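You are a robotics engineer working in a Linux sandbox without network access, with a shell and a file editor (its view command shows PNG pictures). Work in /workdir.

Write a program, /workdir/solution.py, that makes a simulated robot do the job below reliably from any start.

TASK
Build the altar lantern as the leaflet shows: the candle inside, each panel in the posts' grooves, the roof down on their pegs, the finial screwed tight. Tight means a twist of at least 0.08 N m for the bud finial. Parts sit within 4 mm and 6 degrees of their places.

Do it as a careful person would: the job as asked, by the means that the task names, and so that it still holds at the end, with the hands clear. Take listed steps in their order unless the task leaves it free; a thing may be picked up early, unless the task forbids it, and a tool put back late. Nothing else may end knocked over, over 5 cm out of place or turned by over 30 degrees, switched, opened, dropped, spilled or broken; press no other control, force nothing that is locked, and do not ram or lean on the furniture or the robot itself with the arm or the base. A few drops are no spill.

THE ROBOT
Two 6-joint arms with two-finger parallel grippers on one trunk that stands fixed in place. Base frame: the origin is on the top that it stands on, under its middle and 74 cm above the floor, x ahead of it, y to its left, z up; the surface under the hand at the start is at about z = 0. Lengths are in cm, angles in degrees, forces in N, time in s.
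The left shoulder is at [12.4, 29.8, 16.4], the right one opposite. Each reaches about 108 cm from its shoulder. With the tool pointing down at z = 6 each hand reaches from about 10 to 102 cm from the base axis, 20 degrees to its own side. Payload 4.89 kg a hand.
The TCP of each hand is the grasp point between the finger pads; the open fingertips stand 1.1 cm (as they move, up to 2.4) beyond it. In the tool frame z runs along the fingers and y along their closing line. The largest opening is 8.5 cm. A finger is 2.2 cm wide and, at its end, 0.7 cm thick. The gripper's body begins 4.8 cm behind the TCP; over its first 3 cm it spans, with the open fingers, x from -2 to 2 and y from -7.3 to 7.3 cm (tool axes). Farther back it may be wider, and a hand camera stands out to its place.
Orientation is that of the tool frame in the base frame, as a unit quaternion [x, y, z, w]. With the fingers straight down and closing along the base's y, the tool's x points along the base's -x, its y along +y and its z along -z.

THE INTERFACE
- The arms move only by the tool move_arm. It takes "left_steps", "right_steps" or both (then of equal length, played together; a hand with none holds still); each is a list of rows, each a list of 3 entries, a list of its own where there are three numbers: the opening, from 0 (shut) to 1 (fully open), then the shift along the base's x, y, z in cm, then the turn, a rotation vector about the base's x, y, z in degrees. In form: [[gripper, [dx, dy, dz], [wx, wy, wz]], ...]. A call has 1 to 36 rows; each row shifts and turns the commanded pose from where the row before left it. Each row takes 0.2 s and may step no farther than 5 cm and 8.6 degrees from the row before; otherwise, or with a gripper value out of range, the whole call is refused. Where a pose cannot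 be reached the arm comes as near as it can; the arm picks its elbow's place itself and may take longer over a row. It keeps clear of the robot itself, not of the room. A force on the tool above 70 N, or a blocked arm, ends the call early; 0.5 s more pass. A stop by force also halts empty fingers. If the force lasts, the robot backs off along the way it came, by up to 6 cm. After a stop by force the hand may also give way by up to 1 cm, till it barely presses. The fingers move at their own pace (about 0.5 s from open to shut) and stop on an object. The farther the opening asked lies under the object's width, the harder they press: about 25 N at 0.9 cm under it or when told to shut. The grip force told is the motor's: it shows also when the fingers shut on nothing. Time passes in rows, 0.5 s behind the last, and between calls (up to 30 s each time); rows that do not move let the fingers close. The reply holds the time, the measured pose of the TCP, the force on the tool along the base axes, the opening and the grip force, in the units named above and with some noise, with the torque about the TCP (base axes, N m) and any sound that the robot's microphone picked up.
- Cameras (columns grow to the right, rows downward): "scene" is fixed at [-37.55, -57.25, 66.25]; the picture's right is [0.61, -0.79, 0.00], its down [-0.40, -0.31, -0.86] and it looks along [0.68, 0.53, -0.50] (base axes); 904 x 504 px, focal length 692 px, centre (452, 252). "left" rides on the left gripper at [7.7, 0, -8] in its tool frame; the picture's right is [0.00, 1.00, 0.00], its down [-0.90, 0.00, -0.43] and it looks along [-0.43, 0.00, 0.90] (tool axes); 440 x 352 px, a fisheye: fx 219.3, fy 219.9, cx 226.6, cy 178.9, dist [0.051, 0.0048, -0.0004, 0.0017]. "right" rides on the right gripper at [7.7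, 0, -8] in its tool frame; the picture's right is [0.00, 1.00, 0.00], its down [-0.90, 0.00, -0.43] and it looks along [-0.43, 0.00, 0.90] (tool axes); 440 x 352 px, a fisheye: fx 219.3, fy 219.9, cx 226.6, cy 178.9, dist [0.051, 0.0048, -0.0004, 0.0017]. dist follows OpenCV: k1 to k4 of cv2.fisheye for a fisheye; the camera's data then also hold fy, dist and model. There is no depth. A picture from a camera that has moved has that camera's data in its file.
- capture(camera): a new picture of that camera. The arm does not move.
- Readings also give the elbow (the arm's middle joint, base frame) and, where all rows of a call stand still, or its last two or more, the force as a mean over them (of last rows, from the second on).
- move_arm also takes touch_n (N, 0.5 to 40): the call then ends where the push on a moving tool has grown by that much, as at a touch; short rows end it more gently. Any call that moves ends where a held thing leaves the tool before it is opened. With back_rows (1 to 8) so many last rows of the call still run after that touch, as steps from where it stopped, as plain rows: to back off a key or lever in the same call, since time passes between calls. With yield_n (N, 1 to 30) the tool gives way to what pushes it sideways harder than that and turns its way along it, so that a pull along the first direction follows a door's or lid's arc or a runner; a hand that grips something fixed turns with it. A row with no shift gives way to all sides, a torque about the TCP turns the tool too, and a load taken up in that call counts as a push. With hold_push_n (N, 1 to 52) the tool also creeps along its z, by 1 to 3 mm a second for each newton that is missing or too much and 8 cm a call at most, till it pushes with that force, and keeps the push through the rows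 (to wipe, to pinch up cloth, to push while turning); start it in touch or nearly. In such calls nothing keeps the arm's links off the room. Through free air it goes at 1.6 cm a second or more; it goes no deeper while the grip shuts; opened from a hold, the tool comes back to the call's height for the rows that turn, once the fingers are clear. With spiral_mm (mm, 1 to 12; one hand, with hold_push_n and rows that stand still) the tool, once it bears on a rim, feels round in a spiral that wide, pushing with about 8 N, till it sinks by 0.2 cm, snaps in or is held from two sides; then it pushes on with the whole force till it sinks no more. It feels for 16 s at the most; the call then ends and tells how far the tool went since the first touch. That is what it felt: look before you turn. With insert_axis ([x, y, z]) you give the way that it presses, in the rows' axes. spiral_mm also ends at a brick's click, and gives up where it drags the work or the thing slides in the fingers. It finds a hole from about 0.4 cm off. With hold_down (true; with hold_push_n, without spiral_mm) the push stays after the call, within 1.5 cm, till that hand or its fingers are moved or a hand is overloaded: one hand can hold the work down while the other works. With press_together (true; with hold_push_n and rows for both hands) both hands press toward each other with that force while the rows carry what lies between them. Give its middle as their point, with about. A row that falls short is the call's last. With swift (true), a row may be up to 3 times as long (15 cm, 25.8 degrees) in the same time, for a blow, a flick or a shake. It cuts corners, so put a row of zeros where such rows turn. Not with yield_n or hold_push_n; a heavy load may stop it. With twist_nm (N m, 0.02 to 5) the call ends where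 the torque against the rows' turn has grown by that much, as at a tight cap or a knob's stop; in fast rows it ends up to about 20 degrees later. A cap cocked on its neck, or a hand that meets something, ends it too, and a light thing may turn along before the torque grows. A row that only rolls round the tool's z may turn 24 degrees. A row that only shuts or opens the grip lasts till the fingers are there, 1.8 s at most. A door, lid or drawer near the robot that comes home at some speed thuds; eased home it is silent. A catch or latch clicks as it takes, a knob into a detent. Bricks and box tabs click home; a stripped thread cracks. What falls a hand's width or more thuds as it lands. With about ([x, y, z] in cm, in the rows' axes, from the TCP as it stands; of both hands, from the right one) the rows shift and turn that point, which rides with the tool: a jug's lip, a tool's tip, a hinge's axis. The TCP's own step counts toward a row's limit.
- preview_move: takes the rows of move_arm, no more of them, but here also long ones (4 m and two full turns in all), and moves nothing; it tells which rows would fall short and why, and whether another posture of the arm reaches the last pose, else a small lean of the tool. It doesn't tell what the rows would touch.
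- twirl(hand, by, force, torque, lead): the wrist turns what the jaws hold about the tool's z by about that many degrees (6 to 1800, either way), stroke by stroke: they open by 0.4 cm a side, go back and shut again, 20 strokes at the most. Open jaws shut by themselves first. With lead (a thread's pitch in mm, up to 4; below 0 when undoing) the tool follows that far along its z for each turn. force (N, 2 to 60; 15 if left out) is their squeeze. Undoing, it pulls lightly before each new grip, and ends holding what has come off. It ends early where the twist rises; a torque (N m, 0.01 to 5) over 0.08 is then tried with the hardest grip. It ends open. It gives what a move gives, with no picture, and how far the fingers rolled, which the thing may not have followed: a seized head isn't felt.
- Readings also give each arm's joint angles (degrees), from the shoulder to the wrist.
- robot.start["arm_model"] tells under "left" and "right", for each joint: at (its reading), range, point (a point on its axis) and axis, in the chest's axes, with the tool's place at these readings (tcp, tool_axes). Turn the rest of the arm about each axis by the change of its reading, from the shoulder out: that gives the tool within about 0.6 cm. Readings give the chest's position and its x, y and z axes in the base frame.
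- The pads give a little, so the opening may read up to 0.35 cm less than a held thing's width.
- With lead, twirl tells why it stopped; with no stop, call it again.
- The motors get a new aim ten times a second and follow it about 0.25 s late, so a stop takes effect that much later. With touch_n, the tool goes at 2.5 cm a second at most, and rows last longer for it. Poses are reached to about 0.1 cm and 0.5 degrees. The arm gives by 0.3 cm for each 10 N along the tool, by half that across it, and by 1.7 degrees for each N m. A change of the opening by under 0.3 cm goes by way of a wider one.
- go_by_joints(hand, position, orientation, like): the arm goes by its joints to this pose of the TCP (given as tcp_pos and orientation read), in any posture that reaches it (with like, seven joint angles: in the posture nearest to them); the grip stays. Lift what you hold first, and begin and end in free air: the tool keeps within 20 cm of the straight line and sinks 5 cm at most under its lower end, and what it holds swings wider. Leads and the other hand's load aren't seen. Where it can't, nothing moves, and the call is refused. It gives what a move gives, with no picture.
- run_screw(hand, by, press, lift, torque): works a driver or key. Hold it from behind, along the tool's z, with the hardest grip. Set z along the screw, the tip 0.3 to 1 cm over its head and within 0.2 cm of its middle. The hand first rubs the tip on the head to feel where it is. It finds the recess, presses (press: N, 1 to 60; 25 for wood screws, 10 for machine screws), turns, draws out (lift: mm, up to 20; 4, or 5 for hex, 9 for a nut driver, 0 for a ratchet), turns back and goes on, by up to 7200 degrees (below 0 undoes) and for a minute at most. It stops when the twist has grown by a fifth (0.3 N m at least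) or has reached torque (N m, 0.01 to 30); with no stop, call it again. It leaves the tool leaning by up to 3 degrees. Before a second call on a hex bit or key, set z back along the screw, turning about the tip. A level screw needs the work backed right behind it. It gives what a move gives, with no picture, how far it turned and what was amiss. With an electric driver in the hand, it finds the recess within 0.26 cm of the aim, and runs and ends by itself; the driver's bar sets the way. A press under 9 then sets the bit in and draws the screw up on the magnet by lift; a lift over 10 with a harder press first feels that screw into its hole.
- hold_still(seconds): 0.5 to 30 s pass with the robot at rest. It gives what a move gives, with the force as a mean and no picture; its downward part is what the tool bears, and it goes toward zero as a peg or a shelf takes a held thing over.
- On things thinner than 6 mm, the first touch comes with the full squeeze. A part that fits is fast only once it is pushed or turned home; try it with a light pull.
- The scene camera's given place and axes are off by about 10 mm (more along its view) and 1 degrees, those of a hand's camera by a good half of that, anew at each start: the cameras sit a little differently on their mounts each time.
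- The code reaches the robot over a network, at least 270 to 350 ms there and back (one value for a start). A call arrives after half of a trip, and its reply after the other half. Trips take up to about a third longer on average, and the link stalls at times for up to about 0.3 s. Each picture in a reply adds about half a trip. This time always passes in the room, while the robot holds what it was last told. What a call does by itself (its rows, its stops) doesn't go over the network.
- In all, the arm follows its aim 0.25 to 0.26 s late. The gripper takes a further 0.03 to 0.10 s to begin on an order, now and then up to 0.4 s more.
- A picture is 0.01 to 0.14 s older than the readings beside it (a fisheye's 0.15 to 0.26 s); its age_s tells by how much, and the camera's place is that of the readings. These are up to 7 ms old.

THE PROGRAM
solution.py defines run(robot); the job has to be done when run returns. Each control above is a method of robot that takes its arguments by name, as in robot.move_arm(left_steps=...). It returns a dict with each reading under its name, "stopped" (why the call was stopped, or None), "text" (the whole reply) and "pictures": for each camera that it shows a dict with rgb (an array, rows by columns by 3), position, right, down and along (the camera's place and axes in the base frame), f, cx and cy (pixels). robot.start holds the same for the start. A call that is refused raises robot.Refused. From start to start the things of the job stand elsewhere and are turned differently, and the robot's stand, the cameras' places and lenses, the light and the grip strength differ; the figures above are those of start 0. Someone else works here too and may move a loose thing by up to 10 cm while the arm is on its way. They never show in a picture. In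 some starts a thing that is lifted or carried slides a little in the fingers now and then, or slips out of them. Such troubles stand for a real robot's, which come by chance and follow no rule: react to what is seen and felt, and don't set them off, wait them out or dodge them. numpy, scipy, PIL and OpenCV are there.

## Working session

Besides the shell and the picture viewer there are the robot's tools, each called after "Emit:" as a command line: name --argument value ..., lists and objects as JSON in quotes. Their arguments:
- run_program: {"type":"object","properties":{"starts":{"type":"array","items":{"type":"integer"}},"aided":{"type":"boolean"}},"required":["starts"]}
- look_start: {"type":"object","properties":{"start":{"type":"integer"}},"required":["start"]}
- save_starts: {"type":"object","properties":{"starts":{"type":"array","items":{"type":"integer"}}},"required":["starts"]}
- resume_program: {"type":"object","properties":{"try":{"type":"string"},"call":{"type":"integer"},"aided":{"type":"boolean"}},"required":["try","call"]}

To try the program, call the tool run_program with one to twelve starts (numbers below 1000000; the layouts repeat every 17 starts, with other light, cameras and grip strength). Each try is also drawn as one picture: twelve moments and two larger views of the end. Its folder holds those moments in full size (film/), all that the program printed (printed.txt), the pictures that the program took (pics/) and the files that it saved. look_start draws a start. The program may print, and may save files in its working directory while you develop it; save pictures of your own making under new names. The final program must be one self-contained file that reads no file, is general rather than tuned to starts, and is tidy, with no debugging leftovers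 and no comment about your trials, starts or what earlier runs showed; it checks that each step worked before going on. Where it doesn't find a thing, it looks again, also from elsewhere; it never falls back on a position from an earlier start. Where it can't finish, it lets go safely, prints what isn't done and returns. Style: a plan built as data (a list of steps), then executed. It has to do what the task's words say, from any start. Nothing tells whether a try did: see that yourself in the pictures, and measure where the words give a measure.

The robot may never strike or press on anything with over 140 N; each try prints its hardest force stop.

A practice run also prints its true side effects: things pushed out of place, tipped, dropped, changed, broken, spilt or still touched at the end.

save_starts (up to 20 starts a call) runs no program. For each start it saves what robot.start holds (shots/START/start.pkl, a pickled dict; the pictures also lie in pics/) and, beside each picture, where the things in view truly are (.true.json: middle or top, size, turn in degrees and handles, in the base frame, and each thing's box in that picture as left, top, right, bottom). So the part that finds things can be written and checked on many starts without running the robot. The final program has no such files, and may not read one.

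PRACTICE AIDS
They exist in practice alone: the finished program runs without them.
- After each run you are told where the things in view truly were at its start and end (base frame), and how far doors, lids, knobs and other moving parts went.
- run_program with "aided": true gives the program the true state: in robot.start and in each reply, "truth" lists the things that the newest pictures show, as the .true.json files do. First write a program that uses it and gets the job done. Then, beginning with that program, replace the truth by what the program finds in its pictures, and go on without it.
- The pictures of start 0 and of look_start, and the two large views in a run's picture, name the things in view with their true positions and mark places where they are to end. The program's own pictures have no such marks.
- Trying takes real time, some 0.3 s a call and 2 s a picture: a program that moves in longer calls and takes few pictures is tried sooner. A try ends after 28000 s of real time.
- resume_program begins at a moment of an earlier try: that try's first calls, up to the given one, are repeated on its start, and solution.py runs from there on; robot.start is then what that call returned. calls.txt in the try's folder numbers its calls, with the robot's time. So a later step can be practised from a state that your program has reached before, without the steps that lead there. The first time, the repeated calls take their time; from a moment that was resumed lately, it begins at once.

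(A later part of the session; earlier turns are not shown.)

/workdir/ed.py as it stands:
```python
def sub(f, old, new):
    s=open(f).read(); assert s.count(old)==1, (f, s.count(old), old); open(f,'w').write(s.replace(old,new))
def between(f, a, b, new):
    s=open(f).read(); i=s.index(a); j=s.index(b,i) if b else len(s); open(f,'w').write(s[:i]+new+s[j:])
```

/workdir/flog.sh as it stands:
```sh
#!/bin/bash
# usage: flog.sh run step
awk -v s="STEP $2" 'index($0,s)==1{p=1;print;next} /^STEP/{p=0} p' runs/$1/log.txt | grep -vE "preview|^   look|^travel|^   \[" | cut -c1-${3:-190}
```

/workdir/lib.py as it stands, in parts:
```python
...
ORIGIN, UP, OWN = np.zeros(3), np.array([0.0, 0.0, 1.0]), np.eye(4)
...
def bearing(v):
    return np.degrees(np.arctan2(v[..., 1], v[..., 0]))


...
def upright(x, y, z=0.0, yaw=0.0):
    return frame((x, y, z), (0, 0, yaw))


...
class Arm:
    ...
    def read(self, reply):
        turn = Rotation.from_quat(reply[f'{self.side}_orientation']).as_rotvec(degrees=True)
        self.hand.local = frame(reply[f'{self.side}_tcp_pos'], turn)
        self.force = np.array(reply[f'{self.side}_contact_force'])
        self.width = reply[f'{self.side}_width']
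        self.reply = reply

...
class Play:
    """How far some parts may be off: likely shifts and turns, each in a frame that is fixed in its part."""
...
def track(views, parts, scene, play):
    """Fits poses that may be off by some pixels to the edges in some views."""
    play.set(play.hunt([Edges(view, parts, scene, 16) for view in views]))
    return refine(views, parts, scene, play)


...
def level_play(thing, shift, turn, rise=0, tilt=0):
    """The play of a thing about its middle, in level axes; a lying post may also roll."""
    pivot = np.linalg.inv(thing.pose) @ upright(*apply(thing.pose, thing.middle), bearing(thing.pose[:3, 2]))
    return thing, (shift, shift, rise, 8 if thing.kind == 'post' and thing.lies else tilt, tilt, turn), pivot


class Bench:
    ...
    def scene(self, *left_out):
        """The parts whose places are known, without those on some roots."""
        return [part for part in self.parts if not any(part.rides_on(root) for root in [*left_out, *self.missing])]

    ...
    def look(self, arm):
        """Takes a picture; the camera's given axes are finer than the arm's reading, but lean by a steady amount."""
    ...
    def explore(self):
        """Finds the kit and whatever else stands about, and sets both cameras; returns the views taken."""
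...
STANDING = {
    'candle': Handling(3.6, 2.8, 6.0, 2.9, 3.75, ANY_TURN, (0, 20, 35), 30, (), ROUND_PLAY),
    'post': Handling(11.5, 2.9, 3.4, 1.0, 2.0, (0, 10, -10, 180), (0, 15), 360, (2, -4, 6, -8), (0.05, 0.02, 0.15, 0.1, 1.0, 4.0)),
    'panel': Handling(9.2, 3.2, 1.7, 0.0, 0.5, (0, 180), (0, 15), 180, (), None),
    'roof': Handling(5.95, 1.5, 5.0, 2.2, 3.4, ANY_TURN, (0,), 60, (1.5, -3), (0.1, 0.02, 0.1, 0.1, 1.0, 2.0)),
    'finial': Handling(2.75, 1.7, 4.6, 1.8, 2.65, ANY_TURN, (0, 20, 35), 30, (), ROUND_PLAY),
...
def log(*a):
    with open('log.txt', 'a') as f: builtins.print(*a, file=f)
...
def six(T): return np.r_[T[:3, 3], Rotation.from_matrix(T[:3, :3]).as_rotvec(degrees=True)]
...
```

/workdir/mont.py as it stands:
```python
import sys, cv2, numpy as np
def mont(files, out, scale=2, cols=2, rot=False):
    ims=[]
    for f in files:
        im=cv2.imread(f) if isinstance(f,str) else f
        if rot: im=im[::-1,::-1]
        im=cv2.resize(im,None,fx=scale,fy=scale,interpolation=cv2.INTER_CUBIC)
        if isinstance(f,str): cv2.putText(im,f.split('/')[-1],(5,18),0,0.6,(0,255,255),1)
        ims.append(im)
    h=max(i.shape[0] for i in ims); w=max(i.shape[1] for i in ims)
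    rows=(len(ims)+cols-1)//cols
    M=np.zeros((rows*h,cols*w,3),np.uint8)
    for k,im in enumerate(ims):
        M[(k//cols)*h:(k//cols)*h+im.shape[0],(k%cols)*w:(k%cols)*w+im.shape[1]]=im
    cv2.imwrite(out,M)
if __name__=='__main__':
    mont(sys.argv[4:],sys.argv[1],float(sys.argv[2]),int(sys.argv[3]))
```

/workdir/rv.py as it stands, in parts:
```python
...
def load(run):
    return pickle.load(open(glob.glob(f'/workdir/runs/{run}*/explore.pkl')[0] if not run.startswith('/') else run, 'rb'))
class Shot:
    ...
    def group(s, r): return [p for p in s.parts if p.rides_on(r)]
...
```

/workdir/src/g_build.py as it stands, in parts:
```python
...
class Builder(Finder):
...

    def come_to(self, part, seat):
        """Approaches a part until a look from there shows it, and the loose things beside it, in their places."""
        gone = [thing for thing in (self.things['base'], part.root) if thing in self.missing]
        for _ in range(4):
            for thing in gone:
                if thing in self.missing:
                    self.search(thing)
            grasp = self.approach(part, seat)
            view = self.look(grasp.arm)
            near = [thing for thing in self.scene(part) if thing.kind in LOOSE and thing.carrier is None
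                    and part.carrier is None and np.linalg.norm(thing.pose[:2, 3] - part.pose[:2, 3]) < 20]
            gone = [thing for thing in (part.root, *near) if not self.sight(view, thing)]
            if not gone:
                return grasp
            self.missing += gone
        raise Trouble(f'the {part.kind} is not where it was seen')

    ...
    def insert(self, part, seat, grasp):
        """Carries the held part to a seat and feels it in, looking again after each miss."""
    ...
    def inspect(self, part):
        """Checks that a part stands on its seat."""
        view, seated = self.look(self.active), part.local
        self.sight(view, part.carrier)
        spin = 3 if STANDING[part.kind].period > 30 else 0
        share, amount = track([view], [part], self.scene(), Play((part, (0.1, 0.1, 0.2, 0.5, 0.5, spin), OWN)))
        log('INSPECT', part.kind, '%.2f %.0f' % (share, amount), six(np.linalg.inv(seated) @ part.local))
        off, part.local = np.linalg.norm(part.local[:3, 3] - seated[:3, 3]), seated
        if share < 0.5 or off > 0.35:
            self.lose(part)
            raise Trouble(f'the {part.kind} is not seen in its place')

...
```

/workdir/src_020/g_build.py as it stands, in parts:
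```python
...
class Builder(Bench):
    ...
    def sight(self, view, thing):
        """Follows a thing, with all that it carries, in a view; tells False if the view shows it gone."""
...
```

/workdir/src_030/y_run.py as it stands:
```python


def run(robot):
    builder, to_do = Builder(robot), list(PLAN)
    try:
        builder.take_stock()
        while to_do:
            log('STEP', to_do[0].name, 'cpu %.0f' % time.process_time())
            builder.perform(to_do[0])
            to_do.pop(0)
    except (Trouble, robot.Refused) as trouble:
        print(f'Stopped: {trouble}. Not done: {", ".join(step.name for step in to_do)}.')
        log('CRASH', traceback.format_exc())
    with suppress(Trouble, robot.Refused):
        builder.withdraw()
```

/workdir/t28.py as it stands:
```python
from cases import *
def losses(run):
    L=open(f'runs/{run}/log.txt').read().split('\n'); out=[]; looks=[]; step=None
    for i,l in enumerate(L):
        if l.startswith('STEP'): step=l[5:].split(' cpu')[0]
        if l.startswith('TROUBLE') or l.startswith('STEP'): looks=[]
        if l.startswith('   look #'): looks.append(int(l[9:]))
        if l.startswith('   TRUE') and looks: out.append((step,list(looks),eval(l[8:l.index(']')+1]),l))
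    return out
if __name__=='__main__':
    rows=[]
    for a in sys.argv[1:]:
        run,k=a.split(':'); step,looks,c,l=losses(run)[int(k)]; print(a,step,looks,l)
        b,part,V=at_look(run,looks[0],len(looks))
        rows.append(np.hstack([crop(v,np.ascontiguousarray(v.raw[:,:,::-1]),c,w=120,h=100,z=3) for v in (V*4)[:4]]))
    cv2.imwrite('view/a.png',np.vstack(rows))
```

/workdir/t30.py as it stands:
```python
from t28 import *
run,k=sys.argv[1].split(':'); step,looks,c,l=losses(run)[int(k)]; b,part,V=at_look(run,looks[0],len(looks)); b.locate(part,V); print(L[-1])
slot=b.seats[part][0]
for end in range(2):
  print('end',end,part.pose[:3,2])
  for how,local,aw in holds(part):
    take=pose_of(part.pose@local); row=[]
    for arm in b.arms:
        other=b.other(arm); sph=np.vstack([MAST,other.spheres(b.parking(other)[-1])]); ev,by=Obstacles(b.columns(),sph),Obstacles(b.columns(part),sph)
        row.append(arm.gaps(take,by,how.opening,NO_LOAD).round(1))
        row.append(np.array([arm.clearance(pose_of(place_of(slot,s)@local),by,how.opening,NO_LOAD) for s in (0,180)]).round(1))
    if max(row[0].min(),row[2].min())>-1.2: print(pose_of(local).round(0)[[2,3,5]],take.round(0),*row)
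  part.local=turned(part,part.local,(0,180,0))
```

```bash
cd /workdir; grep -n "HOME True foot mm \[-0.19 -0.3" /tmp/p4.txt; awk '/HOME True foot mm \[-0.19 -0.3/{p=1} p' /tmp/p4.txt | head -24 | cut -c1-220; sed -n 1,12p /tmp/p4.txt | cut -c1-200
python3 - <<'E'
from cases import *
O=load('034_start808')
L=open('/tmp/p4.txt').read().split('\n')
ks=[int(l[9:]) for l in L if l.startswith('   look #')]
for k in ks:
    o=O[k]
    posts=[(i,c,round(float(bearing(l[:3,0])),0),l[:3,3].round(1)) for i,(kind,l,c) in enumerate(o['parts']) if kind=='post'][3]
    T=[(t['centre'],t.get('turn'),t.get('tilt')) for t in (o['truth'] or []) if 'post' in t['name'] and 'rack' not in t['name']]
    print(k,posts, T[:6] if k in (ks[0],ks[-1]) or 68<k<76 else '')
E
```

```text
550:HOME True foot mm [-0.19 -0.3   0.16]
HOME True foot mm [-0.19 -0.3   0.16]
   [965] l 2r  pose=[ 15.26   8.31  10.02 -27.49  -0.18  44.83] miss=[-0.37 -1.79  0.  ] F=[-0.1  0.  -0.4] w=4.06 g=0.1  ['hardest press of base, trunk or arm so far: 34 N']
   [968] l 9r  pose=[ 15.18   8.18  17.68 -27.49  -0.18  44.83] miss=[-1.17 -3.09 -0.55] F=[ 1.  -0.8  0.4] w=4.06 g=0.0  ['hardest press of base, trunk or arm so far: 34 N']
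grasps [('l', array([10.,  0.]), 0, -1.9), ('r', array([0., 0.]), 0, -1.2), ('l', array([-180.,    0.]), 0, -1.1)] 12
approach left [10.  0.] 0 room 2.5 2.5
   preview every row is in reach
   [975] l 29r  pose=[ 16.58   7.26  17.75 161.81   0.02   0.11] miss=[-1.47 -2.81 -0.38] F=[ 0.8 -0.7  0.5] w=3.38 g=0.0  ['hardest press of base, trunk or arm so far: 34 N']
   look #76
sight post rack 0.85 536 [-0.13 -0.01  0.    0.    0.    0.02]
   [978] l 3r {'touch_n': 6} pose=[ 16.67   7.58  17.48 161.94   0.02   0.11] miss=[-0.35 -0.13 -0.06] F=[-0.2 -0.3 -1. ] w=3.38 g=0.1  ['hardest press of base, trunk or arm so far: 34 N']
   [979] l 2r {'touch_n': 6} pose=[ 16.59   7.53  17.11 161.94   0.02   0.11] miss=[-0.65 -0.73 -0.78] F=[0.  0.2 0.1] w=3.38 g=0.1  ['hardest press of base, trunk or arm so far: 34 N']
   [980] l 2r {'touch_n': 6} pose=[ 16.59   7.62  16.85 161.94   0.02   0.11] miss=[-0.78 -0.33 -0.77] F=[ 0.1 -0.7  0.4] w=3.38 g=0.1  ['hardest press of base, trunk or arm so far: 34 N']
   [981] l 2r {'touch_n': 6} pose=[ 16.57   7.6   16.61 161.94   0.02   0.11] miss=[-1.12 -0.32 -0.55] F=[0.3 0.1 0.3] w=3.38 g=0.1  ['hardest press of base, trunk or arm so far: 34 N']
   [984] l 8r {'touch_n': 6} pose=[ 16.63   7.58  12.75 161.94   0.02   0.11] miss=[-0.52 -0.52 -1.05] F=[ 0.   0.2 -1.1] w=3.38 g=0.0  ['hardest press of base, trunk or arm so far: 34 N']
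   [985] l 2r {'touch_n': 6} pose=[ 16.57   7.54  12.47 161.94   0.02   0.11] miss=[-0.94 -1.02 -1.97] F=[0.4 0.6 0.4] w=3.38 g=0.0  ['hardest press of base, trunk or arm so far: 34 N']
   [986] l 2r {'touch_n': 6} pose=[ 16.51   7.61  12.37 161.94   0.02   0.11] miss=[-1.84 -0.74 -1.4 ] F=[ 0.5 -0.6  1. ] w=3.38 g=0.1  ['hardest press of base, trunk or arm so far: 34 N']
   [987] l 2r {'touch_n': 6} pose=[ 16.62   7.61  12.09 161.94   0.02   0.11] miss=[-1.52 -0.6  -2.35] F=[ 0.3 -0.1 -0.2] w=3.38 g=0.0  ['hardest press of base, trunk or arm so far: 34 N']
   [989] l 2r  pose=[ 16.62   7.61  12.11 161.94   0.13   0.1 ] miss=[-1.52 -0.6  -2.15] F=[0.7 0.4 0.5] w=1.95 g=38.8  ['hardest press of base, trunk or arm so far: 34 N']
   [991] l 7r  pose=[ 16.64   7.61  15.18 161.94   0.02   0.11] miss=[-1.32 -0.6  -1.45] F=[ 0.8 -0.2 -0.6] w=1.95 g=38.5  ['hardest press of base, trunk or arm so far: 34 N']
   look #77
held post [0.52 0.46 0.4  0.42 0.41 0.41 0.4  0.4 ] foot [-0.04 -0.02 -0.02] turn [ 0.05 -0.08  2.77]
travel left [ 33.41   3.11  17.99 160.46   0.06  -0.08] room 2.5
   [996] l 14r  pose=[ 33.26   3.05  17.83 160.3    0.09  -0.13] miss=[-1.47 -0.61 -1.6 ] F=[0.5 0.  0.3] w=1.95 g=38.9  ['hardest press of base, trunk or arm so far: 34 N']
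   look #78
STEP post 4 cpu 64
grasps [('l', array([10.,  0.]), 0, -1.8), ('r', array([0., 0.]), 0, -0.8), ('l', array([-180.,    0.]), 0, -0.6)] 12
approach left [10.  0.] 0 room 2.5 2.5
   preview every row is in reach
   [442] l 21r  pose=[ 16.76   7.79  17.73 -25.54  -0.2    0.16] miss=[-0.15  0.88 -0.58] F=[-0.2  1.4  0.2] w=3.4 g=0.1  
   look #46
sight post rack 0.93 651 [-0.04 -0.01  0.    0.    0.    0.48]
   [444] l 2r {'touch_n': 6} pose=[ 16.77   7.77  17.49 -24.96  -0.2    0.16] miss=[-0.17  1.05  0.05] F=[ 0.8 -0.2 -0.3] w=3.4 g=0.1  
   [446] l 2r {'touch_n': 6} pose=[ 16.81   7.71  17.13 -25.07  -0.2    0.16] miss=[ 0.14  0.92 -0.54] F=[ 0.6 -0.3  0.5] w=3.4 g=0.1  
   [447] l 2r {'touch_n': 6} pose=[ 16.84   7.69  16.88 -25.07  -0.2    0.16] miss=[ 0.67  0.71 -0.33] F=[ 0.1  0.2 -0.1] w=3.4 g=0.1  
   [448] l 2r {'touch_n': 6} pose=[ 16.83   7.66  16.56 -25.07  -0.2    0.16] miss=[ 1.04  0.25 -0.6 ] F=[ 0.8 -0.1 -0.6] w=3.4 g=0.0  
   [449] l 2r {'touch_n': 6} pose=[ 16.77   7.76  16.65 -25.07  -0.2    0.16] miss=[0.84 0.84 0.08] F=[ 1.1 -0.3 -0.5] w=3.4 g=0.1  
46 (9, 2, 0.0, array([ 2.3, -4.5,  0.5])) [([39.2, 6.2, 7.8], None, 0), ([22.0, 15.0, 7.0], None, 0), ([44.8, 2.6, 7.8], None, 0), ([19.4, 11.4, 7.0], None, 0), ([44.6, -4.0, 7.8], None, 0), ([16.8, 7.7, 7.0], None, 0)]
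47 (9, 'hand', -170.0, array([ 0. ,  0. , 11.4])) 
48 (9, None, -33.0, array([17.1,  7.5, 12.8])) 
49 (9, None, -33.0, array([17.1,  7.5, 12.8])) 
50 (9, None, -33.0, array([17.1,  7.5, 12.8])) 
51 (9, None, -33.0, array([17.1,  7.5, 12.8])) 
52 (9, None, 5.0, array([17.4,  6.8,  3. ])) 
53 (9, 'hand', 10.0, array([5.6, 0. , 7.8])) 
54 (9, 'hand', 11.0, array([ 5.6, -0. ,  7.8])) 
55 (9, 'hand', 9.0, array([ 5.6, -0. ,  7.8])) 
56 (9, 'hand', 7.0, array([ 5.6, -0. ,  7.8])) 
57 (9, 'hand', 7.0, array([ 5.6, -0. ,  7.8])) 
58 (9, 'hand', 6.0, array([ 5.6, -0.1,  7.8])) 
59 (9, 'hand', 7.0, array([ 5.6, -0.1,  7.8])) 
60 (9, 'hand', 7.0, array([ 5.6, -0.1,  7.8])) 
61 (9, 'hand', 6.0, array([ 5.7, -0. ,  7.8])) 
62 (9, 'hand', 6.0, array([ 5.7, -0. ,  7.7])) 
63 (9, 'hand', 4.0, array([ 5.7, -0. ,  7.7])) 
64 (9, None, 16.0, array([17.4,  6.8,  3. ])) 
65 (9, 'hand', 15.0, array([4.2, 0. , 6.4])) 
66 (9, 'hand', 11.0, array([ 4.3, -0. ,  6.3])) 
67 (9, 'hand', 9.0, array([ 4.3, -0. ,  6.3])) 
68 (9, None, 11.0, array([17.4,  6.9,  3. ])) 
69 (9, 'hand', 13.0, array([ 4.2, -0. ,  6.4])) [([39.3, 6.2, 7.8], None, 0), ([21.6, 15.2, 7.0], None, 0), ([44.9, 2.8, 7.8], None, 0), ([19.1, 11.4, 7.0], None, 0), ([44.8, -3.8, 7.8], None, 0), ([22.7, 3.3, 4.9], None, 100)]
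70 (9, 'hand', 12.0, array([4.2, 0. , 6.4])) [([39.3, 6.2, 7.8], None, 0), ([21.6, 15.2, 7.0], None, 0), ([44.9, 2.8, 7.8], None, 0), ([19.1, 11.4, 7.0], None, 0), ([44.8, -3.8, 7.8], None, 0), ([16.9, 8.0, 12.4], None, 1)]
71 (9, 'hand', 12.0, array([ 4.2, -0. ,  6.5])) [([39.3, 6.2, 7.8], None, 0), ([21.0, 15.5, 7.0], None, 0), ([44.9, 2.8, 7.8], None, 0), ([18.9, 11.5, 7.0], None, 0), ([44.8, -3.8, 7.8], None, 0), ([22.8, 3.5, 5.3], None, 100)]
72 (9, None, 7.0, array([17.4,  6.9,  3. ])) [([39.3, 6.2, 7.8], None, 0), ([21.0, 15.5, 7.0], None, 0), ([44.9, 2.8, 7.8], None, 0), ([18.9, 11.5, 7.0], None, 0), ([44.8, -3.8, 7.8], None, 0), ([22.7, 3.6, 1.9], None, 100)]
73 (9, 'hand', 11.0, array([5.6, 0. , 7.9])) [([39.3, 6.2, 7.8], None, 0), ([21.0, 15.5, 7.0], None, 0), ([44.9, 2.8, 7.8], None, 0), ([18.9, 11.5, 7.0], None, 0), ([44.8, -3.8, 7.8], None, 0), ([22.8, 3.8, 5.0], None, 100)]
74 (9, 'hand', 16.0, array([ 5.5, -0. ,  7.9])) [([39.3, 6.2, 7.8], None, 0), ([21.0, 15.5, 7.0], None, 0), ([44.9, 2.8, 7.8], None, 0), ([18.9, 11.5, 7.0], None, 0), ([44.8, -3.8, 7.8], None, 0), ([16.6, 7.7, 12.1], None, 0)]
75 (9, 'hand', 9.0, array([ 5.5, -0. ,  7.9])) [([39.3, 6.2, 7.8], None, 0), ([21.0, 15.5, 7.0], None, 0), ([44.9, 2.8, 7.8], None, 0), ([18.9, 11.5, 7.0], None, 0), ([44.8, -3.8, 7.8], None, 0), ([16.7, 7.5, 10.6], None, 1)]
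76 (9, 2, 180.0, array([ 2.3, -4.5,  0.5])) 
77 (9, 'hand', -170.0, array([ 0. , -0. , 11.6])) 
78 (9, 'hand', -167.0, array([-0. , -0. , 11.6])) 
79 (9, 'hand', -167.0, array([-0. , -0. , 11.6])) 
80 (9, 'hand', -167.0, array([-0. , -0. , 11.6])) 
81 (9, 'hand', -165.0, array([-0.1, -0. , 11.6])) 
82 (9, 'hand', -166.0, array([-0.2, -0. , 11.6])) 
83 (9, 'hand', -167.0, array([-0.3, -0. , 11.6])) 
84 (9, 0, 180.0, array([-6.6,  0. ,  1.2])) [([38.8, 6.4, 7.8], None, 0), ([20.9, 15.5, 7.0], None, 0), ([44.6, 3.2, 7.8], None, 0), ([18.8, 11.6, 7.0], None, 0), ([44.7, -3.4, 7.8], None, 0), ([33.1, 3.0, 7.8], None, 0)]
```

```bash
cd /workdir; cat rv.py; cat src/d_sight.py
```

```text
"""Viewer for explore.pkl of dev runs."""
from lib import *
import lib
from mont import mont
import pickle, glob
def load(run):
    return pickle.load(open(glob.glob(f'/workdir/runs/{run}*/explore.pkl')[0] if not run.startswith('/') else run, 'rb'))
class Shot:
    def __init__(s, o):
        s.o = o; s.hand = Part('hand', o['tool'], solids=[]); s.mount = Part('mount', o['mount'], solids=[])
        s.parts = [Part(k, l.copy()) for k, l, c in o['parts']]
        for p, (k, l, c) in zip(s.parts, o['parts']): p.carrier = None if c is None else s.hand if c == 'hand' else s.parts[c]
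        s.things = {p.kind: p for p in s.parts[:6]}
        s.view = View(o['pic'], o['tool'], s.mount, o['width'], o['arms']); s.view.raw = o['pic']['rgb']
        s.scene = [p for p in s.parts if p.root.kind not in o['missing']]
        s.held = next((p for p in s.parts if p.carrier is s.hand), None)
        s.truth = {}
        for t in o['truth'] or []: s.truth.setdefault(t['name'], []).append(t)
    def group(s, r): return [p for p in s.parts if p.rides_on(r)]
def show(view, parts, scene, scale=5, box=560, gain=1.3, dots=True, grow=1.15):
    im = cv2.resize(np.clip((view.raw[:, :, ::-1] / 255.) ** 0.8 * 255 * gain, 0, 255).astype(np.uint8), None, fx=scale, fy=scale, interpolation=cv2.INTER_CUBIC)
    e = Edges(view, parts, scene, 5)
    if not len(e.weight): return cv2.resize(im, (box, box))
    e.lock(np.zeros(len(e.weight))); S = lambda u: tuple(np.round(((u + 0.5) * scale - 0.5) * 4).astype(int))
    h = np.ptp(e.pixels, axis=0).max() / 2 * grow * scale; rad = int(max(4, 5 * 2 * h / box))
    for u, n, f, t in zip(e.pixels, e.normals, e.found, e.trust / e.weight) if dots else []:
        cv2.circle(im, S(u), rad, (255, 255, 0) if t > 0.3 and abs(f) < 1.2 else (0, 0, 255), -1, cv2.LINE_AA, 2)
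        if t > 0.3: cv2.line(im, S(u), S(u + n * f), (255, 255, 255), 1, cv2.LINE_AA, 2)
    c = (e.pixels.min(0) + e.pixels.max(0)) / 2 * scale
    M = np.array([[box / 2 / h, 0, box / 2 - c[0] * box / 2 / h], [0, box / 2 / h, box / 2 - c[1] * box / 2 / h]])
    return cv2.warpAffine(cv2.GaussianBlur(im, (0, 0), max(0.3, 0.4 * 2 * h / box)), M, (box, box))
def raw(view, gain=1.3): return np.clip((view.raw[:, :, ::-1] / 255.) ** 0.8 * 255 * gain, 0, 255).astype(np.uint8)
def save(ims, cols=3, name='view/a.png', scale=1): mont(ims, name, scale, cols)


# ---------------------------------------------------------------- seeing

# Colours (from above, from the side) as multiples of the bench's red, green and blue.
PAINTS = {
    'walnut': [(1.16, 0.67, 0.69), (0.54, 0.27, 0.21)],
    'ebony': [(1.31, 0.83, 0.92), (0.59, 0.29, 0.22)],
    'hollow': [(0.26, 0.11, 0.09), (0.23, 0.09, 0.05)],
    'pine': [(1.6, 1.04, 0.94), (0.93, 0.61, 0.52)],
    'gilt': [(2.0, 1.21, 0.83), (1.15, 0.64, 0.36)],
    'brass': [(1.25, 0.76, 0.21), (0.9, 0.59, 0.16)],
    'red': [(1.82, 0.81, 0.7), (1.0, 0.42, 0.3)],
    'wax': [(2.5, 1.9, 2.0), (0.98, 0.77, 0.67)],
    'robot': [(np.nan,) * 3, (np.nan,) * 3],
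}


def cast(eye, rays, parts):
    """How far rays from the eye go among these parts, and the colour that they meet."""
    depth = eye[2] / np.maximum(-rays[:, 2], 1e-3)
    colour = np.ones_like(rays)
    for part in parts:
        pose = part.pose
        origin, ways = (eye - pose[:3, 3]) @ pose[:3, :3], rays @ pose[:3, :3]
        for solid in part.solids:
            to = solid.centre - origin
            near = np.flatnonzero(to @ to - (ways @ to) ** 2 < solid.radius ** 2)
            if len(near):
                slope = ways[near] @ solid.planes[:, :3].T + 1e-12
                reach = -(solid.planes @ [*origin, 1]) / slope
                entry = np.where(slope < 0, reach, -np.inf)
                first = entry.max(1)
                hit = (first > 0) & (first < np.where(slope > 0, reach, np.inf).min(1)) & (first < depth[near])
                upward = solid.planes[entry[hit].argmax(1), :3] @ pose[2, :3] > 0.6
                depth[near[hit]] = first[hit]
                colour[near[hit]] = np.where(upward[:, None], *PAINTS[solid.paint])
    return depth, colour


def leeway(points, way, parts):
    """How far each of some points could go along a way before it met the bench or one of these parts."""
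    eye = points.mean(0) - 2000 * way
    return cast(eye, unit(points - eye), parts)[0] - np.linalg.norm(points - eye, axis=1)


class View:
    """One picture of a hand's camera, with its colours as multiples of the bench's."""

    def __init__(self, picture, tool, mount, opening, arms):
        rgb = picture['rgb'].astype(np.float32)
        red, green, blue = np.moveaxis(cv2.blur(rgb, (3, 3)), 2, 0)
        bench = (green > 1.12 * red) & (green > 1.05 * blue) & (green > 40)
        self.rgb = rgb / np.median(rgb[bench] if bench.sum() > 500 else rgb.reshape(-1, 3), 0).clip(1)
        self.focal = np.array([picture['f'], picture['fy']])
        self.middle = np.array([picture['cx'], picture['cy']])
        self.dist = picture['dist']
        self.given, self.mount, self.arms = tool @ CAMERA, mount, arms
        self.blinds = [Part('fingers', tool, solids=finger_solids(opening))]
        self.free = None

    @property
    def pose(self):
        return self.given @ self.mount.local

    def project(self, points):
        pose = self.pose
        q = (points - pose[:3, 3]) @ pose[:3, :3]
        off = np.maximum(np.hypot(q[..., :1], q[..., 1:2]), 1e-9)
        angle = np.arctan2(off, q[..., 2:])
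        return self.middle + self.focal * angle * np.polyval([*self.dist[::-1], 1], angle ** 2) * q[..., :2] / off

    def shows(self, pixels, margin=3):
        inside = (pixels > margin) & (pixels < np.array(self.rgb.shape[1::-1]) - 1 - margin)
        return inside.all(-1) & (np.linalg.norm(pixels - self.middle, axis=-1) < 238 - margin)

    def sample(self, image, pixels):
        pixels = pixels.astype(np.float32)
        return cv2.remap(image, pixels[..., 0], pixels[..., 1], cv2.INTER_CUBIC, borderMode=cv2.BORDER_REPLICATE)

    def rays(self, pixels):
        flat = (pixels - self.middle) / self.focal
        off = angle = np.maximum(np.linalg.norm(flat, axis=-1, keepdims=True), 1e-9)
        for _ in range(4):
            angle = off / np.polyval([*self.dist[::-1], 1], angle ** 2)
        return np.concatenate([flat / off * np.sin(angle), np.cos(angle)], -1) @ self.pose[:3, :3].T

    def clear(self, pixels):
        """Whether the robot leaves the sight free at these pixels."""
        if self.free is None:
            grid = np.stack(np.meshgrid(*[np.arange(2, size, 4.0) for size in self.rgb.shape[1::-1]]), -1)
            eye, rays = self.pose[:3, 3], self.rays(grid).reshape(-1, 3)
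            hidden = np.isnan(cast(eye, rays, self.blinds)[1][:, 0]) | self.behind_arms(eye + 200 * rays)
            self.free = (~hidden).reshape(grid.shape[:2]).astype(np.float32)
        return self.sample(self.free, pixels / 4 - 0.5) > 0.5

    def behind_arms(self, points):
        eye = self.pose[:3, 3]
        to = self.arms[:, :3] - eye
        along = unit(points - eye) @ to.T
        return ((np.sum(to * to, 1) - along ** 2 < self.arms[:, 3] ** 2) & (along > 0)
                & (along < np.linalg.norm(points - eye, axis=1)[:, None])).any(1)


class Edges:
    """The edges that some parts should show in a view, and the colour steps that are there across them."""

    STEP = 0.5

    def __init__(self, view, parts, scene, reach):
        self.view, self.parts = view, parts
        eye = view.pose[:3, 3]
        marks, owner, weight, crease = [], [], [], []
        for index, part in enumerate(parts):
            origin = apply(np.linalg.inv(part.pose), eye)
            for solid in part.solids:
                facing = np.einsum('nfk,nk->nf', solid.marks[:, 2:], origin - solid.marks[:, 0]) > 0
                sharp = np.sum(solid.marks[:, 2] * solid.marks[:, 3], 1) < 0.6
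                drawn = ((facing[:, 0] != facing[:, 1]) | (facing.all(1) & sharp)) & (solid.weight > 0)
                marks.append(solid.marks[drawn, :2])
                crease += [*facing.all(1)[drawn]]
                owner += [index] * drawn.sum()
                weight += [solid.weight] * drawn.sum()
        marks, self.owner, self.weight = np.vstack(marks), np.array(owner), np.array(weight, float)
        self.local = marks[:, 0]
        points, along = self.points(), np.einsum('nij,nj->ni', self.poses()[:, :3, :3], marks[:, 1])
        rays, distance = unit(points - eye), np.linalg.norm(points - eye, axis=1)
        aside = unit(np.cross(rays, along)) * 0.7 / view.focal[0]
        depth, colour = cast(eye, unit(np.vstack([rays, rays + aside, rays - aside])), [*scene, *view.blinds])
        _, ahead, behind = np.split(colour, 3)
        self.pixels = view.project(points)
        run = view.project(points + 0.1 * along) - self.pixels
        self.normals = unit(run[:, ::-1] * [-1, 1])
        self.normals *= np.sign(np.sum(self.normals * (view.project(points + aside) - self.pixels), 1))[:, None]
        # Shadows change brightness but not hue, so a step in brightness counts only where it is large.
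        step, shade = ahead - behind, unit(ahead + behind)
        brighter = np.sum(step * shade, 1, keepdims=True)
        heeded = 0.25 * np.clip(np.abs(brighter) / np.linalg.norm(ahead + behind, axis=1, keepdims=True) * 8 - 1, 0, 1)
        probe = step - (1 - heeded) * brighter * shade
        contrast = np.nan_to_num(np.sum(step * probe, 1) / np.sum((ahead + behind) ** 2, 1))
        self.weight *= np.minimum(np.linalg.norm(run, axis=1) * 1.5, 1)
        keep = ((depth[:len(points)] > distance - 0.08) & (contrast > 0.004) & view.shows(self.pixels)
                & ~view.behind_arms(points))
        for name in ('local', 'owner', 'weight', 'pixels', 'normals'):
            setattr(self, name, getattr(self, name)[keep])
        self.offsets = np.arange(-reach, reach + 0.1, self.STEP)
        self.steps = np.zeros((0, len(self.offsets)))
        if keep.any():
            probe = (probe / np.sum(step * probe, 1, keepdims=True).clip(1e-6))[keep]
            line = self.pixels[:, None] + self.offsets[:, None] * self.normals[:, None]
            tangent = self.normals[:, None, ::-1] * [-1, 1]
            colours = sum(view.sample(view.rgb, line + k * tangent) for k in (-1, 0, 1)) / 3
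            self.steps = gaussian_filter1d(np.einsum('nsk,nk->ns', colours, probe), 1.3, order=1, mode='nearest') / self.STEP
            # In the hand's shade a top may be darker than its sides.
            shaded = (np.array(crease) & (distance < 14))[keep]
            self.steps[shaded] = np.abs(self.steps[shaded])

    def poses(self):
        return np.array([part.pose for part in self.parts])[self.owner]

    def points(self):
        poses = self.poses()
        return np.einsum('nij,nj->ni', poses[:, :3, :3], self.local) + poses[:, :3, 3]

    def shifts(self):
        """How far the edges now lie from where they were first drawn, across themselves."""
        return np.sum((self.view.project(self.points()) - self.pixels) * self.normals, 1)

    def support(self, shifts):
        """How well the picture bears out each of several sets of shifts."""
        strength = self.steps.clip(0) / (self.steps.clip(0) + 0.12)
        index = np.rint((shifts - self.offsets[0]) / self.STEP).astype(int).clip(0, len(self.offsets) - 1)
        return strength[np.arange(len(strength)), index] @ self.weight

    def lock(self, shifts):
        """Ties each edge to the colour step nearest to these shifts."""
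        before, here, after = self.steps[:, :-2], self.steps[:, 1:-1], self.steps[:, 2:]
        merit = np.where((here > before) & (here >= after), here, 0) * np.exp(-(self.offsets[1:-1] - shifts[:, None]) ** 2 / 4)
        at = np.arange(len(here)), merit.argmax(1)
        bend = np.minimum(before[at] - 2 * here[at] + after[at], -1e-9)
        self.found = self.offsets[1:-1][at[1]] + self.STEP * (0.5 * (before[at] - after[at]) / bend).clip(-1, 1)
        self.trust = self.weight * (merit[at] > 1e-4) * (here[at] / 0.12).clip(0, 1) ** 2

    def agreement(self):
        """The weight of the edges that the picture shows where they now lie, and of them all."""
        return (np.sqrt(self.trust * self.weight) * (np.abs(self.found - self.shifts()) < 1.2)).sum(), self.weight.sum()


class Play:
    """How far some parts may be off: likely shifts and turns, each in a frame that is fixed in its part."""

    def __init__(self, *entries):
        self.entries = [(part, part.local @ pivot, np.linalg.inv(pivot), np.array(spread, float))
                        for part, spread, pivot in entries]
        self.free = np.flatnonzero(np.concatenate([spread for *_, spread in self.entries]))
        self.now = np.zeros(len(self.free))

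    def set(self, amounts):
        self.now = amounts
        every = np.zeros((len(self.entries), 6))
        every.flat[self.free] = amounts
        for (part, before, after, spread), amount in zip(self.entries, every):
            part.local = before @ frame(*np.split(amount * spread, 2)) @ after

    def slopes(self, edges):
        """The edges' shifts, and how they change with each amount."""
        now, columns = self.now, []
        for nudge in [*np.eye(len(now)) * 1e-3, 0]:
            self.set(now + nudge)
            columns.append(np.concatenate([e.shifts() for e in edges]))
        return columns[-1], (np.array(columns[:-1]) - columns[-1]).T / 1e-3

    def hunt(self, edges):
        """Locks the edges of some views at the best of many trial poses."""
        models = [(e, *self.slopes([e])) for e in edges]
        chance = np.random.default_rng(0)
        best = np.zeros((1, len(self.now)))
        for width, count in ((1.2, 3000), (0.3, 1000), (0.1, 600), (0.03, 400)):
            parents = best[chance.integers(len(best), size=count)]
            trials = np.vstack([best, parents + chance.normal(0, width, parents.shape)])
            support = sum(e.support(shifts + trials @ slopes.T) for e, shifts, slopes in models)
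            best = trials[np.argsort(-support * np.exp(-0.01 * np.sum(trials ** 2, 1)))[:count // 200]]
        for e, shifts, slopes in models:
            e.lock(shifts + slopes @ best[0])
        return best[0]

    def solve(self, edges, widths):
        """Fits the amounts to locked edges, heeding less and less those that lie far off."""
        found, trust = np.concatenate([e.found for e in edges]), np.concatenate([e.trust for e in edges])
        for width in widths:
            shifts, slopes = self.slopes(edges)
            change = np.zeros_like(self.now)
            for _ in range(5):
                heed = trust / (1 + ((found - shifts - slopes @ change) / width) ** 2) ** 2
                change = np.linalg.solve(slopes.T @ (heed[:, None] * slopes) + np.eye(len(change)),
                                         slopes.T @ (heed * (found - shifts)) - self.now)
            self.set(self.now + change)


def refine(views, parts, scene, play, rounds=2):
    """Fits poses that are nearly right to the edges in some views; tells what share of them agrees, and of how many."""
    for _ in range(rounds):
        edges = [Edges(view, parts, scene, 5) for view in views]
        for e in edges:
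            e.lock(np.zeros(len(e.weight)))
        play.solve(edges, (2.0, 1.0))
    agreed, total = np.sum([e.agreement() for e in edges], 0)
    return agreed / max(total, 1), total


def track(views, parts, scene, play):
    """Fits poses that may be off by some pixels to the edges in some views."""
    play.set(play.hunt([Edges(view, parts, scene, 16) for view in views]))
    return refine(views, parts, scene, play)
```

```bash
cd /workdir; cat > t32.py <<'E'
# held posts: share of the modelled turn against the half-turned one
from rv import *
import multiprocessing as mp, sys
lib.log=lambda *a:None
def one(run):
    O=load(run); out=[]; last=None
    for k,o in enumerate(O):
        h=[i for i,(kind,l,c) in enumerate(o['parts']) if c=='hand' and kind=='post']
        if not h or o['width']<1.7: last=None; continue
        if last==h[0]: continue
        last=h[0]
        s=Shot(o); p=s.held; first=p.local.copy(); standing=abs(first[2,2])>0.95
        how=STANDING['post']; pivot=upright(0,0,how.height,bearing(first[1,:3])-90); r=[]
        for g in (first, first@upright(0,0,0,180)):
            p.local=g; sh,am=track([s.view],[p],s.scene,Play((p,how.play,pivot))); r.append(sh)
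        out.append((run,k,standing,round(float(bearing(first[1,:3])-90)),round(r[0],2),round(r[1],2)))
    return out
if __name__=='__main__':
    runs=[r.split('/')[-2] for a in sys.argv[1:] for r in sorted(glob.glob(f'runs/{a}*/explore.pkl'))]
    with mp.Pool(2) as P:
        R=sum(P.map(one,runs),[])
    A=np.array([r[2:] for r in R],float)
    st=A[:,0]>0
    print(len(A),'standing',st.sum(),'right',np.percentile(A[st,2],[0,5,50]),'flipped',np.percentile(A[st,3],[50,95,100]),'diff',np.percentile(A[st,2]-A[st,3],[0,1,5,50]))
    for r in R:
        if not r[2] or r[4]-r[5]<0.15: print(r)
E
OMP_NUM_THREADS=1 python3 t32.py 034 033 032 031 023 024
```

```text
169 standing 164 right [0.52 0.78 0.84] flipped [0.66 0.72 0.79] diff [-0.27  0.08  0.11  0.18]
('034_start806', 35, np.True_, 0, np.float64(0.79), np.float64(0.65))
('034_start806', 39, np.True_, 0, np.float64(0.77), np.float64(0.65))
('034_start806', 48, np.True_, 0, np.float64(0.78), np.float64(0.64))
('034_start806', 54, np.False_, -1, np.float64(0.66), np.float64(0.77))
('034_start806', 58, np.True_, 0, np.float64(0.78), np.float64(0.64))
('034_start806', 66, np.True_, 0, np.float64(0.79), np.float64(0.65))
('034_start808', 47, np.True_, 10, np.float64(0.84), np.float64(0.71))
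('034_start808', 53, np.False_, -173, np.float64(0.84), np.float64(0.79))
('034_start808', 65, np.False_, -169, np.float64(0.82), np.float64(0.72))
('034_start808', 69, np.False_, -171, np.float64(0.85), np.float64(0.72))
('034_start808', 73, np.False_, -172, np.float64(0.93), np.float64(0.86))
('034_start808', 77, np.True_, 10, np.float64(0.52), np.float64(0.79))
('034_start809', 35, np.True_, 0, np.float64(0.79), np.float64(0.66))
('034_start809', 47, np.True_, 0, np.float64(0.82), np.float64(0.67))
('034_start810', 41, np.True_, 0, np.float64(0.8), np.float64(0.66))
('033_start801', 47, np.True_, 0, np.float64(0.8), np.float64(0.69))
('033_start801', 51, np.True_, 0, np.float64(0.82), np.float64(0.67))
('033_start802', 34, np.True_, 0, np.float64(0.72), np.float64(0.62))
('033_start802', 46, np.True_, 0, np.float64(0.8), np.float64(0.71))
('033_start802', 50, np.True_, 0, np.float64(0.82), np.float64(0.69))
('033_start802', 54, np.True_, 0, np.float64(0.86), np.float64(0.78))
('033_start803', 51, np.True_, 0, np.float64(0.79), np.float64(0.67))
('033_start803', 55, np.True_, 0, np.float64(0.83), np.float64(0.69))
('032_start325', 50, np.True_, 0, np.float64(0.81), np.float64(0.69))
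('032_start330', 47, np.True_, 0, np.float64(0.78), np.float64(0.64))
('031_start322', 35, np.True_, 0, np.float64(0.72), np.float64(0.64))
('031_start322', 51, np.True_, 0, np.float64(0.8), np.float64(0.69))
('031_start325', 50, np.True_, 0, np.float64(0.82), np.float64(0.72))
('031_start330', 55, np.True_, 0, np.float64(0.83), np.float64(0.72))
('024_start309', 35, np.True_, 0, np.float64(0.82), np.float64(0.67))
('024_start309', 51, np.True_, 0, np.float64(0.82), np.float64(0.71))
```

```bash
cd /workdir; cat > t33.py <<'E'
# posts in the rack, seen from the approach: share of the modelled turn against the half-turned one
from rv import *
import multiprocessing as mp, sys
lib.log=lambda *a:None
def one(run):
    O=load(run); out=[]; last=None
    for k,o in enumerate(O):
        h=[i for i,(kind,l,c) in enumerate(o['parts']) if c=='hand' and kind=='post']
        if not h or o['width']<1.7: last=None; continue
        if last==h[0]: continue
        last=h[0]
        s=Shot(O[k-1]); p=s.parts[h[0]]
        if p.carrier is None: continue
        rack=p.root; track([s.view],s.group(rack),s.scene,Play(level_play(rack,0.25,1.5)))
        first=p.local.copy(); r=[]
        for g in (first, first@upright(0,0,0,180)):
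            p.local=g; sh,am=track([s.view],[p],s.scene,Play((p,(0.1,0.1,0.2,0.5,0.5,3),OWN))); r.append(sh)
        out.append((run,k-1,round(float(am)),round(float(r[0]),2),round(float(r[1]),2)))
    return out
if __name__=='__main__':
    runs=[r.split('/')[-2] for a in sys.argv[1:] for r in sorted(glob.glob(f'runs/{a}*/explore.pkl'))]
    with mp.Pool(2) as P:
        R=sum(P.map(one,runs),[])
    A=np.array([r[2:] for r in R],float)
    print(len(A),'right',np.percentile(A[:,1],[0,5,50]),'flipped',np.percentile(A[:,2],[50,95,100]),'diff',np.percentile(A[:,1]-A[:,2],[0,1,5,50]))
    for r in R:
        if r[3]-r[4]<0.08: print(r)
E
OMP_NUM_THREADS=1 python3 t33.py 034 033 032 031 023 024
```

```text
163 right [0.62 0.85 0.91] flipped [0.72 0.79 0.88] diff [-0.26  0.13  0.15  0.18]
('034_start808', 76, 97, 0.62, 0.88)
```

```bash
cd /workdir; python3 - <<'E'
from ed import *
f='src/g_build.py'
sub(f,'''            if not gone:
                return grasp
''','''            if not gone and not self.turn_about(view, part):
                return grasp
''')
sub(f,'''    def come_to(self, part, seat):''','''    def shown(self, view, part, local):
        """What share of its edges a view shows of a part near this place on its carrier, and how far off it stands."""
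        kept, part.local = part.local, local
        spin = 3 if STANDING[part.kind].period > 30 else 0
        share, _ = track([view], [part], self.scene(), Play((part, (0.1, 0.1, 0.2, 0.5, 0.5, spin), OWN)))
        log('shown', part.kind, '%.2f' % share, six(np.linalg.inv(local) @ part.local))
        off, part.local = np.linalg.norm(part.local[:3, 3] - local[:3, 3]), kept
        return share, off

    def turn_about(self, view, part):
        """Notes if a standing post's grooves face the other way, which does not show while it lies; tells whether they do."""
        if part.kind != 'post' or part.astray:
            return False
        turns = [part.local, part.local @ upright(0, 0, 0, 180)]
        as_thought, about = [self.shown(view, part, local)[0] for local in turns]
        part.local = turns[bool(about > as_thought + 0.05)]
        return part.local is turns[1]

    def come_to(self, part, seat):''')
between(f,'''        view, seated = self.look(self.active), part.local''','''        if share < 0.5 or off > 0.35:''','''        view = self.look(self.active)
        self.sight(view, part.carrier)
        share, off = self.shown(view, part, part.local)
''')
E
cat ed.py; grep -n "def inspect" -A12 src/g_build.py; python3 - <<'E'
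import sys; sys.path.insert(0,'/workdir')
from t28 import *
for r in ('034_start807','034_start808'):
    for k,x in enumerate(losses(r)): print(r,k,x[0],x[3])
E
```

```text
def sub(f, old, new):
    s=open(f).read(); assert s.count(old)==1, (f, s.count(old), old); open(f,'w').write(s.replace(old,new))
def between(f, a, b, new):
    s=open(f).read(); i=s.index(a); j=s.index(b,i) if b else len(s); open(f,'w').write(s[:i]+new+s[j:])
317:    def inspect(self, part):
318-        """Checks that a part stands on its seat."""
319-        view = self.look(self.active)
320-        self.sight(view, part.carrier)
321-        share, off = self.shown(view, part, part.local)
322-        if share < 0.5 or off > 0.35:
323-            self.lose(part)
324-            raise Trouble(f'the {part.kind} is not seen in its place')
325-
326-    def effort(self, part, seat):
327-        """The cost of the best grasp that takes a part to a seat; a panel's foot is from now on the end that serves better."""
328-        ends = []
329-        for part.local in [part.local] + [turned(part, part.local, (0, 180, 0))] * (part.kind == 'panel'):
034_start807 0 post 1    TRUE [21.6, 21.5, 8.9] tilt 0 off 0.05 found carrier None
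034_start807 1 panel 1    TRUE [45.3, 15.9, 5.4] tilt 0 off 0.04 found carrier panel rack
034_start807 2 panel 2    TRUE [43.6, 20.2, 6.4] tilt 19 off 0.10 found carrier None
034_start807 3 panel 3    TRUE [43.1, 22.5, 7.2] tilt 0 off 0.10 found carrier None
034_start807 4 panel 4    TRUE [41.2, 26.5, 7.1] tilt 16 off 0.15 found carrier None
034_start807 5 panel 5    TRUE [43.6, 21.4, 2.5] tilt 90 off 0.04 found carrier None
034_start807 6 panel 6    TRUE [48.4, 33.2, 2.9] tilt 90 off 0.10 found carrier None
034_start808 0 post 4    TRUE [22.9, 3.5, 1.9] tilt 100 off 0.06 found carrier None
034_start808 1 panel 1    TRUE [41.0, 16.9, 5.4] tilt 0 off 0.12 found carrier panel rack
034_start808 2 panel 2    TRUE [41.3, 22.1, 7.1] tilt 15 off 0.16 found carrier None
034_start808 3 panel 3    TRUE [46.5, 22.8, 4.8] tilt 118 off 0.04 found carrier None
```

```bash
cd /workdir; ./build.sh src/y_run.py src/z_dev.py; OMP_NUM_THREADS=1 python3 t28.py 034_start807:6 034_start808:3; OMP_NUM_THREADS=1 python3 t30.py 034_start807:6 | cut -c1-200;  OMP_NUM_THREADS=1 python3 t30.py 034_start808:3 | cut -c1-200; ./flog.sh 034_start807 "panel 6" | grep -v "locate trial" | head -30;  ./flog.sh 034_start808 "panel 3" | grep -v "locate trial" | head -30
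```

```text
034_start807:6 panel 6 [140, 141, 142, 143]    TRUE [48.4, 33.2, 2.9] tilt 90 off 0.10 found carrier None
034_start808:3 panel 3 [118, 119, 120, 121]    TRUE [46.5, 22.8, 4.8] tilt 118 off 0.04 found carrier None
LOCATE panel 0.99 [48.35 33.11  2.92] [0.92 0.39 0.  ]
end 0 [0.92 0.39 0.  ]
end 1 [-0.92 -0.39 -0.  ]
LOCATE panel 0.81 [46.52 22.77  4.79] [-0.88  0.06  0.47]
end 0 [-0.88  0.06  0.47]
[  8. -90.   0.] [ 44.  24.   6. -95.  62.  -1.] [ 3.1 22.  -0.7 10.5] [0.8 2.4] [ 1.4 -2.2 -0.7  5.4] [0.8 2.4]
[ 8. 90. 15.] [ 44.  22.   6.  85. -62.  16.] [-2.8 21.8 -0.8 21.1] [1.7 0.3] [ 1.3  5.8 -0.8 14.5] [1.7 0.3]
[ 6. 90. 15.] [ 46.  21.   5.  85. -62.  16.] [-3.1 21.8 -1.  22. ] [ 1.2 -0.4] [ 0.3  6.7 -1.  16.8] [ 1.2 -0.4]
[ 8. 90.  0.] [ 44.  24.   6.  85. -62.   1.] [ 3.1 22.  -0.7 10.5] [0.8 2.4] [ 1.4 -2.2 -0.7  5.4] [0.8 2.4]
[ 6. 90.  0.] [ 46.  24.   5.  85. -62.   1.] [ 1.9 22.  -1.  11.1] [0.5 2.1] [ 2.1 -0.7 -1.   8.1] [0.5 2.1]
end 1 [ 0.88 -0.06 -0.47]
STEP panel 6 cpu 200
grasps [('l', array([0., 0.]), 180, -1.8), ('l', array([0., 0.]), 0, -1.7), ('l', array([-180.,    0.]), 0, -1.5)] 16
approach left [0. 0.] 180 room 2.5 2.5
sight panel rack 0.91 340 [0.03 0.08 0.   0.   0.   0.17]
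INJECT panel 6 ('carry', (1, -0.47))
   dropped at [40.08 29.77 22.38 22.6  -0.07 -0.25] None
TROUBLE it slipped out of the fingers
locate seats [0.33, 0.33, 0.35]
LOCATE panel 0.99 [48.35 33.11  2.92] [0.92 0.39 0.  ]
   TRUE [48.4, 33.2, 2.9] tilt 90 off 0.10 found carrier None
grasps [] 0
grasps [] 0
grasps [] 0
grasps [] 0
grasps [] 0
grasps [] 0
grasps [] 0
grasps [] 0
grasps [] 0
grasps [] 0
grasps [] 0
grasps [] 0
grasps [] 0
grasps [] 0
grasps [] 0
grasps [] 0
grasps [] 0
grasps [] 0
grasps [] 0
grasps [] 0
STEP panel 3 cpu 168
grasps [('l', array([0., 0.]), 180, -2.8), ('l', array([0., 0.]), 0, -2.6), ('r', array([0., 0.]), 180, -1.3)] 12
approach left [0. 0.] 180 room 2.5 2.5
sight panel rack 0.77 546 [-0.03  0.09  0.    0.    0.   -0.19]
INJECT panel 3 ('carry', (3, 0.05))
   dropped at [41.29 23.05 28.29 -4.13 -0.12 -0.11] None
TROUBLE it slipped out of the fingers
locate seats [0.4, 0.4, 0.41]
LOCATE panel 0.81 [46.52 22.77  4.79] [-0.88  0.06  0.47]
   TRUE [46.5, 22.8, 4.8] tilt 118 off 0.04 found carrier None
grasps [] 0
grasps [] 0
grasps [] 0
grasps [] 0
grasps [] 0
grasps [] 0
grasps [] 0
grasps [] 0
grasps [] 0
grasps [] 0
grasps [] 0
grasps [] 0
grasps [] 0
grasps [] 0
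grasps [] 0
grasps [] 0
grasps [] 0
grasps [] 0
grasps [] 0
grasps [] 0
```

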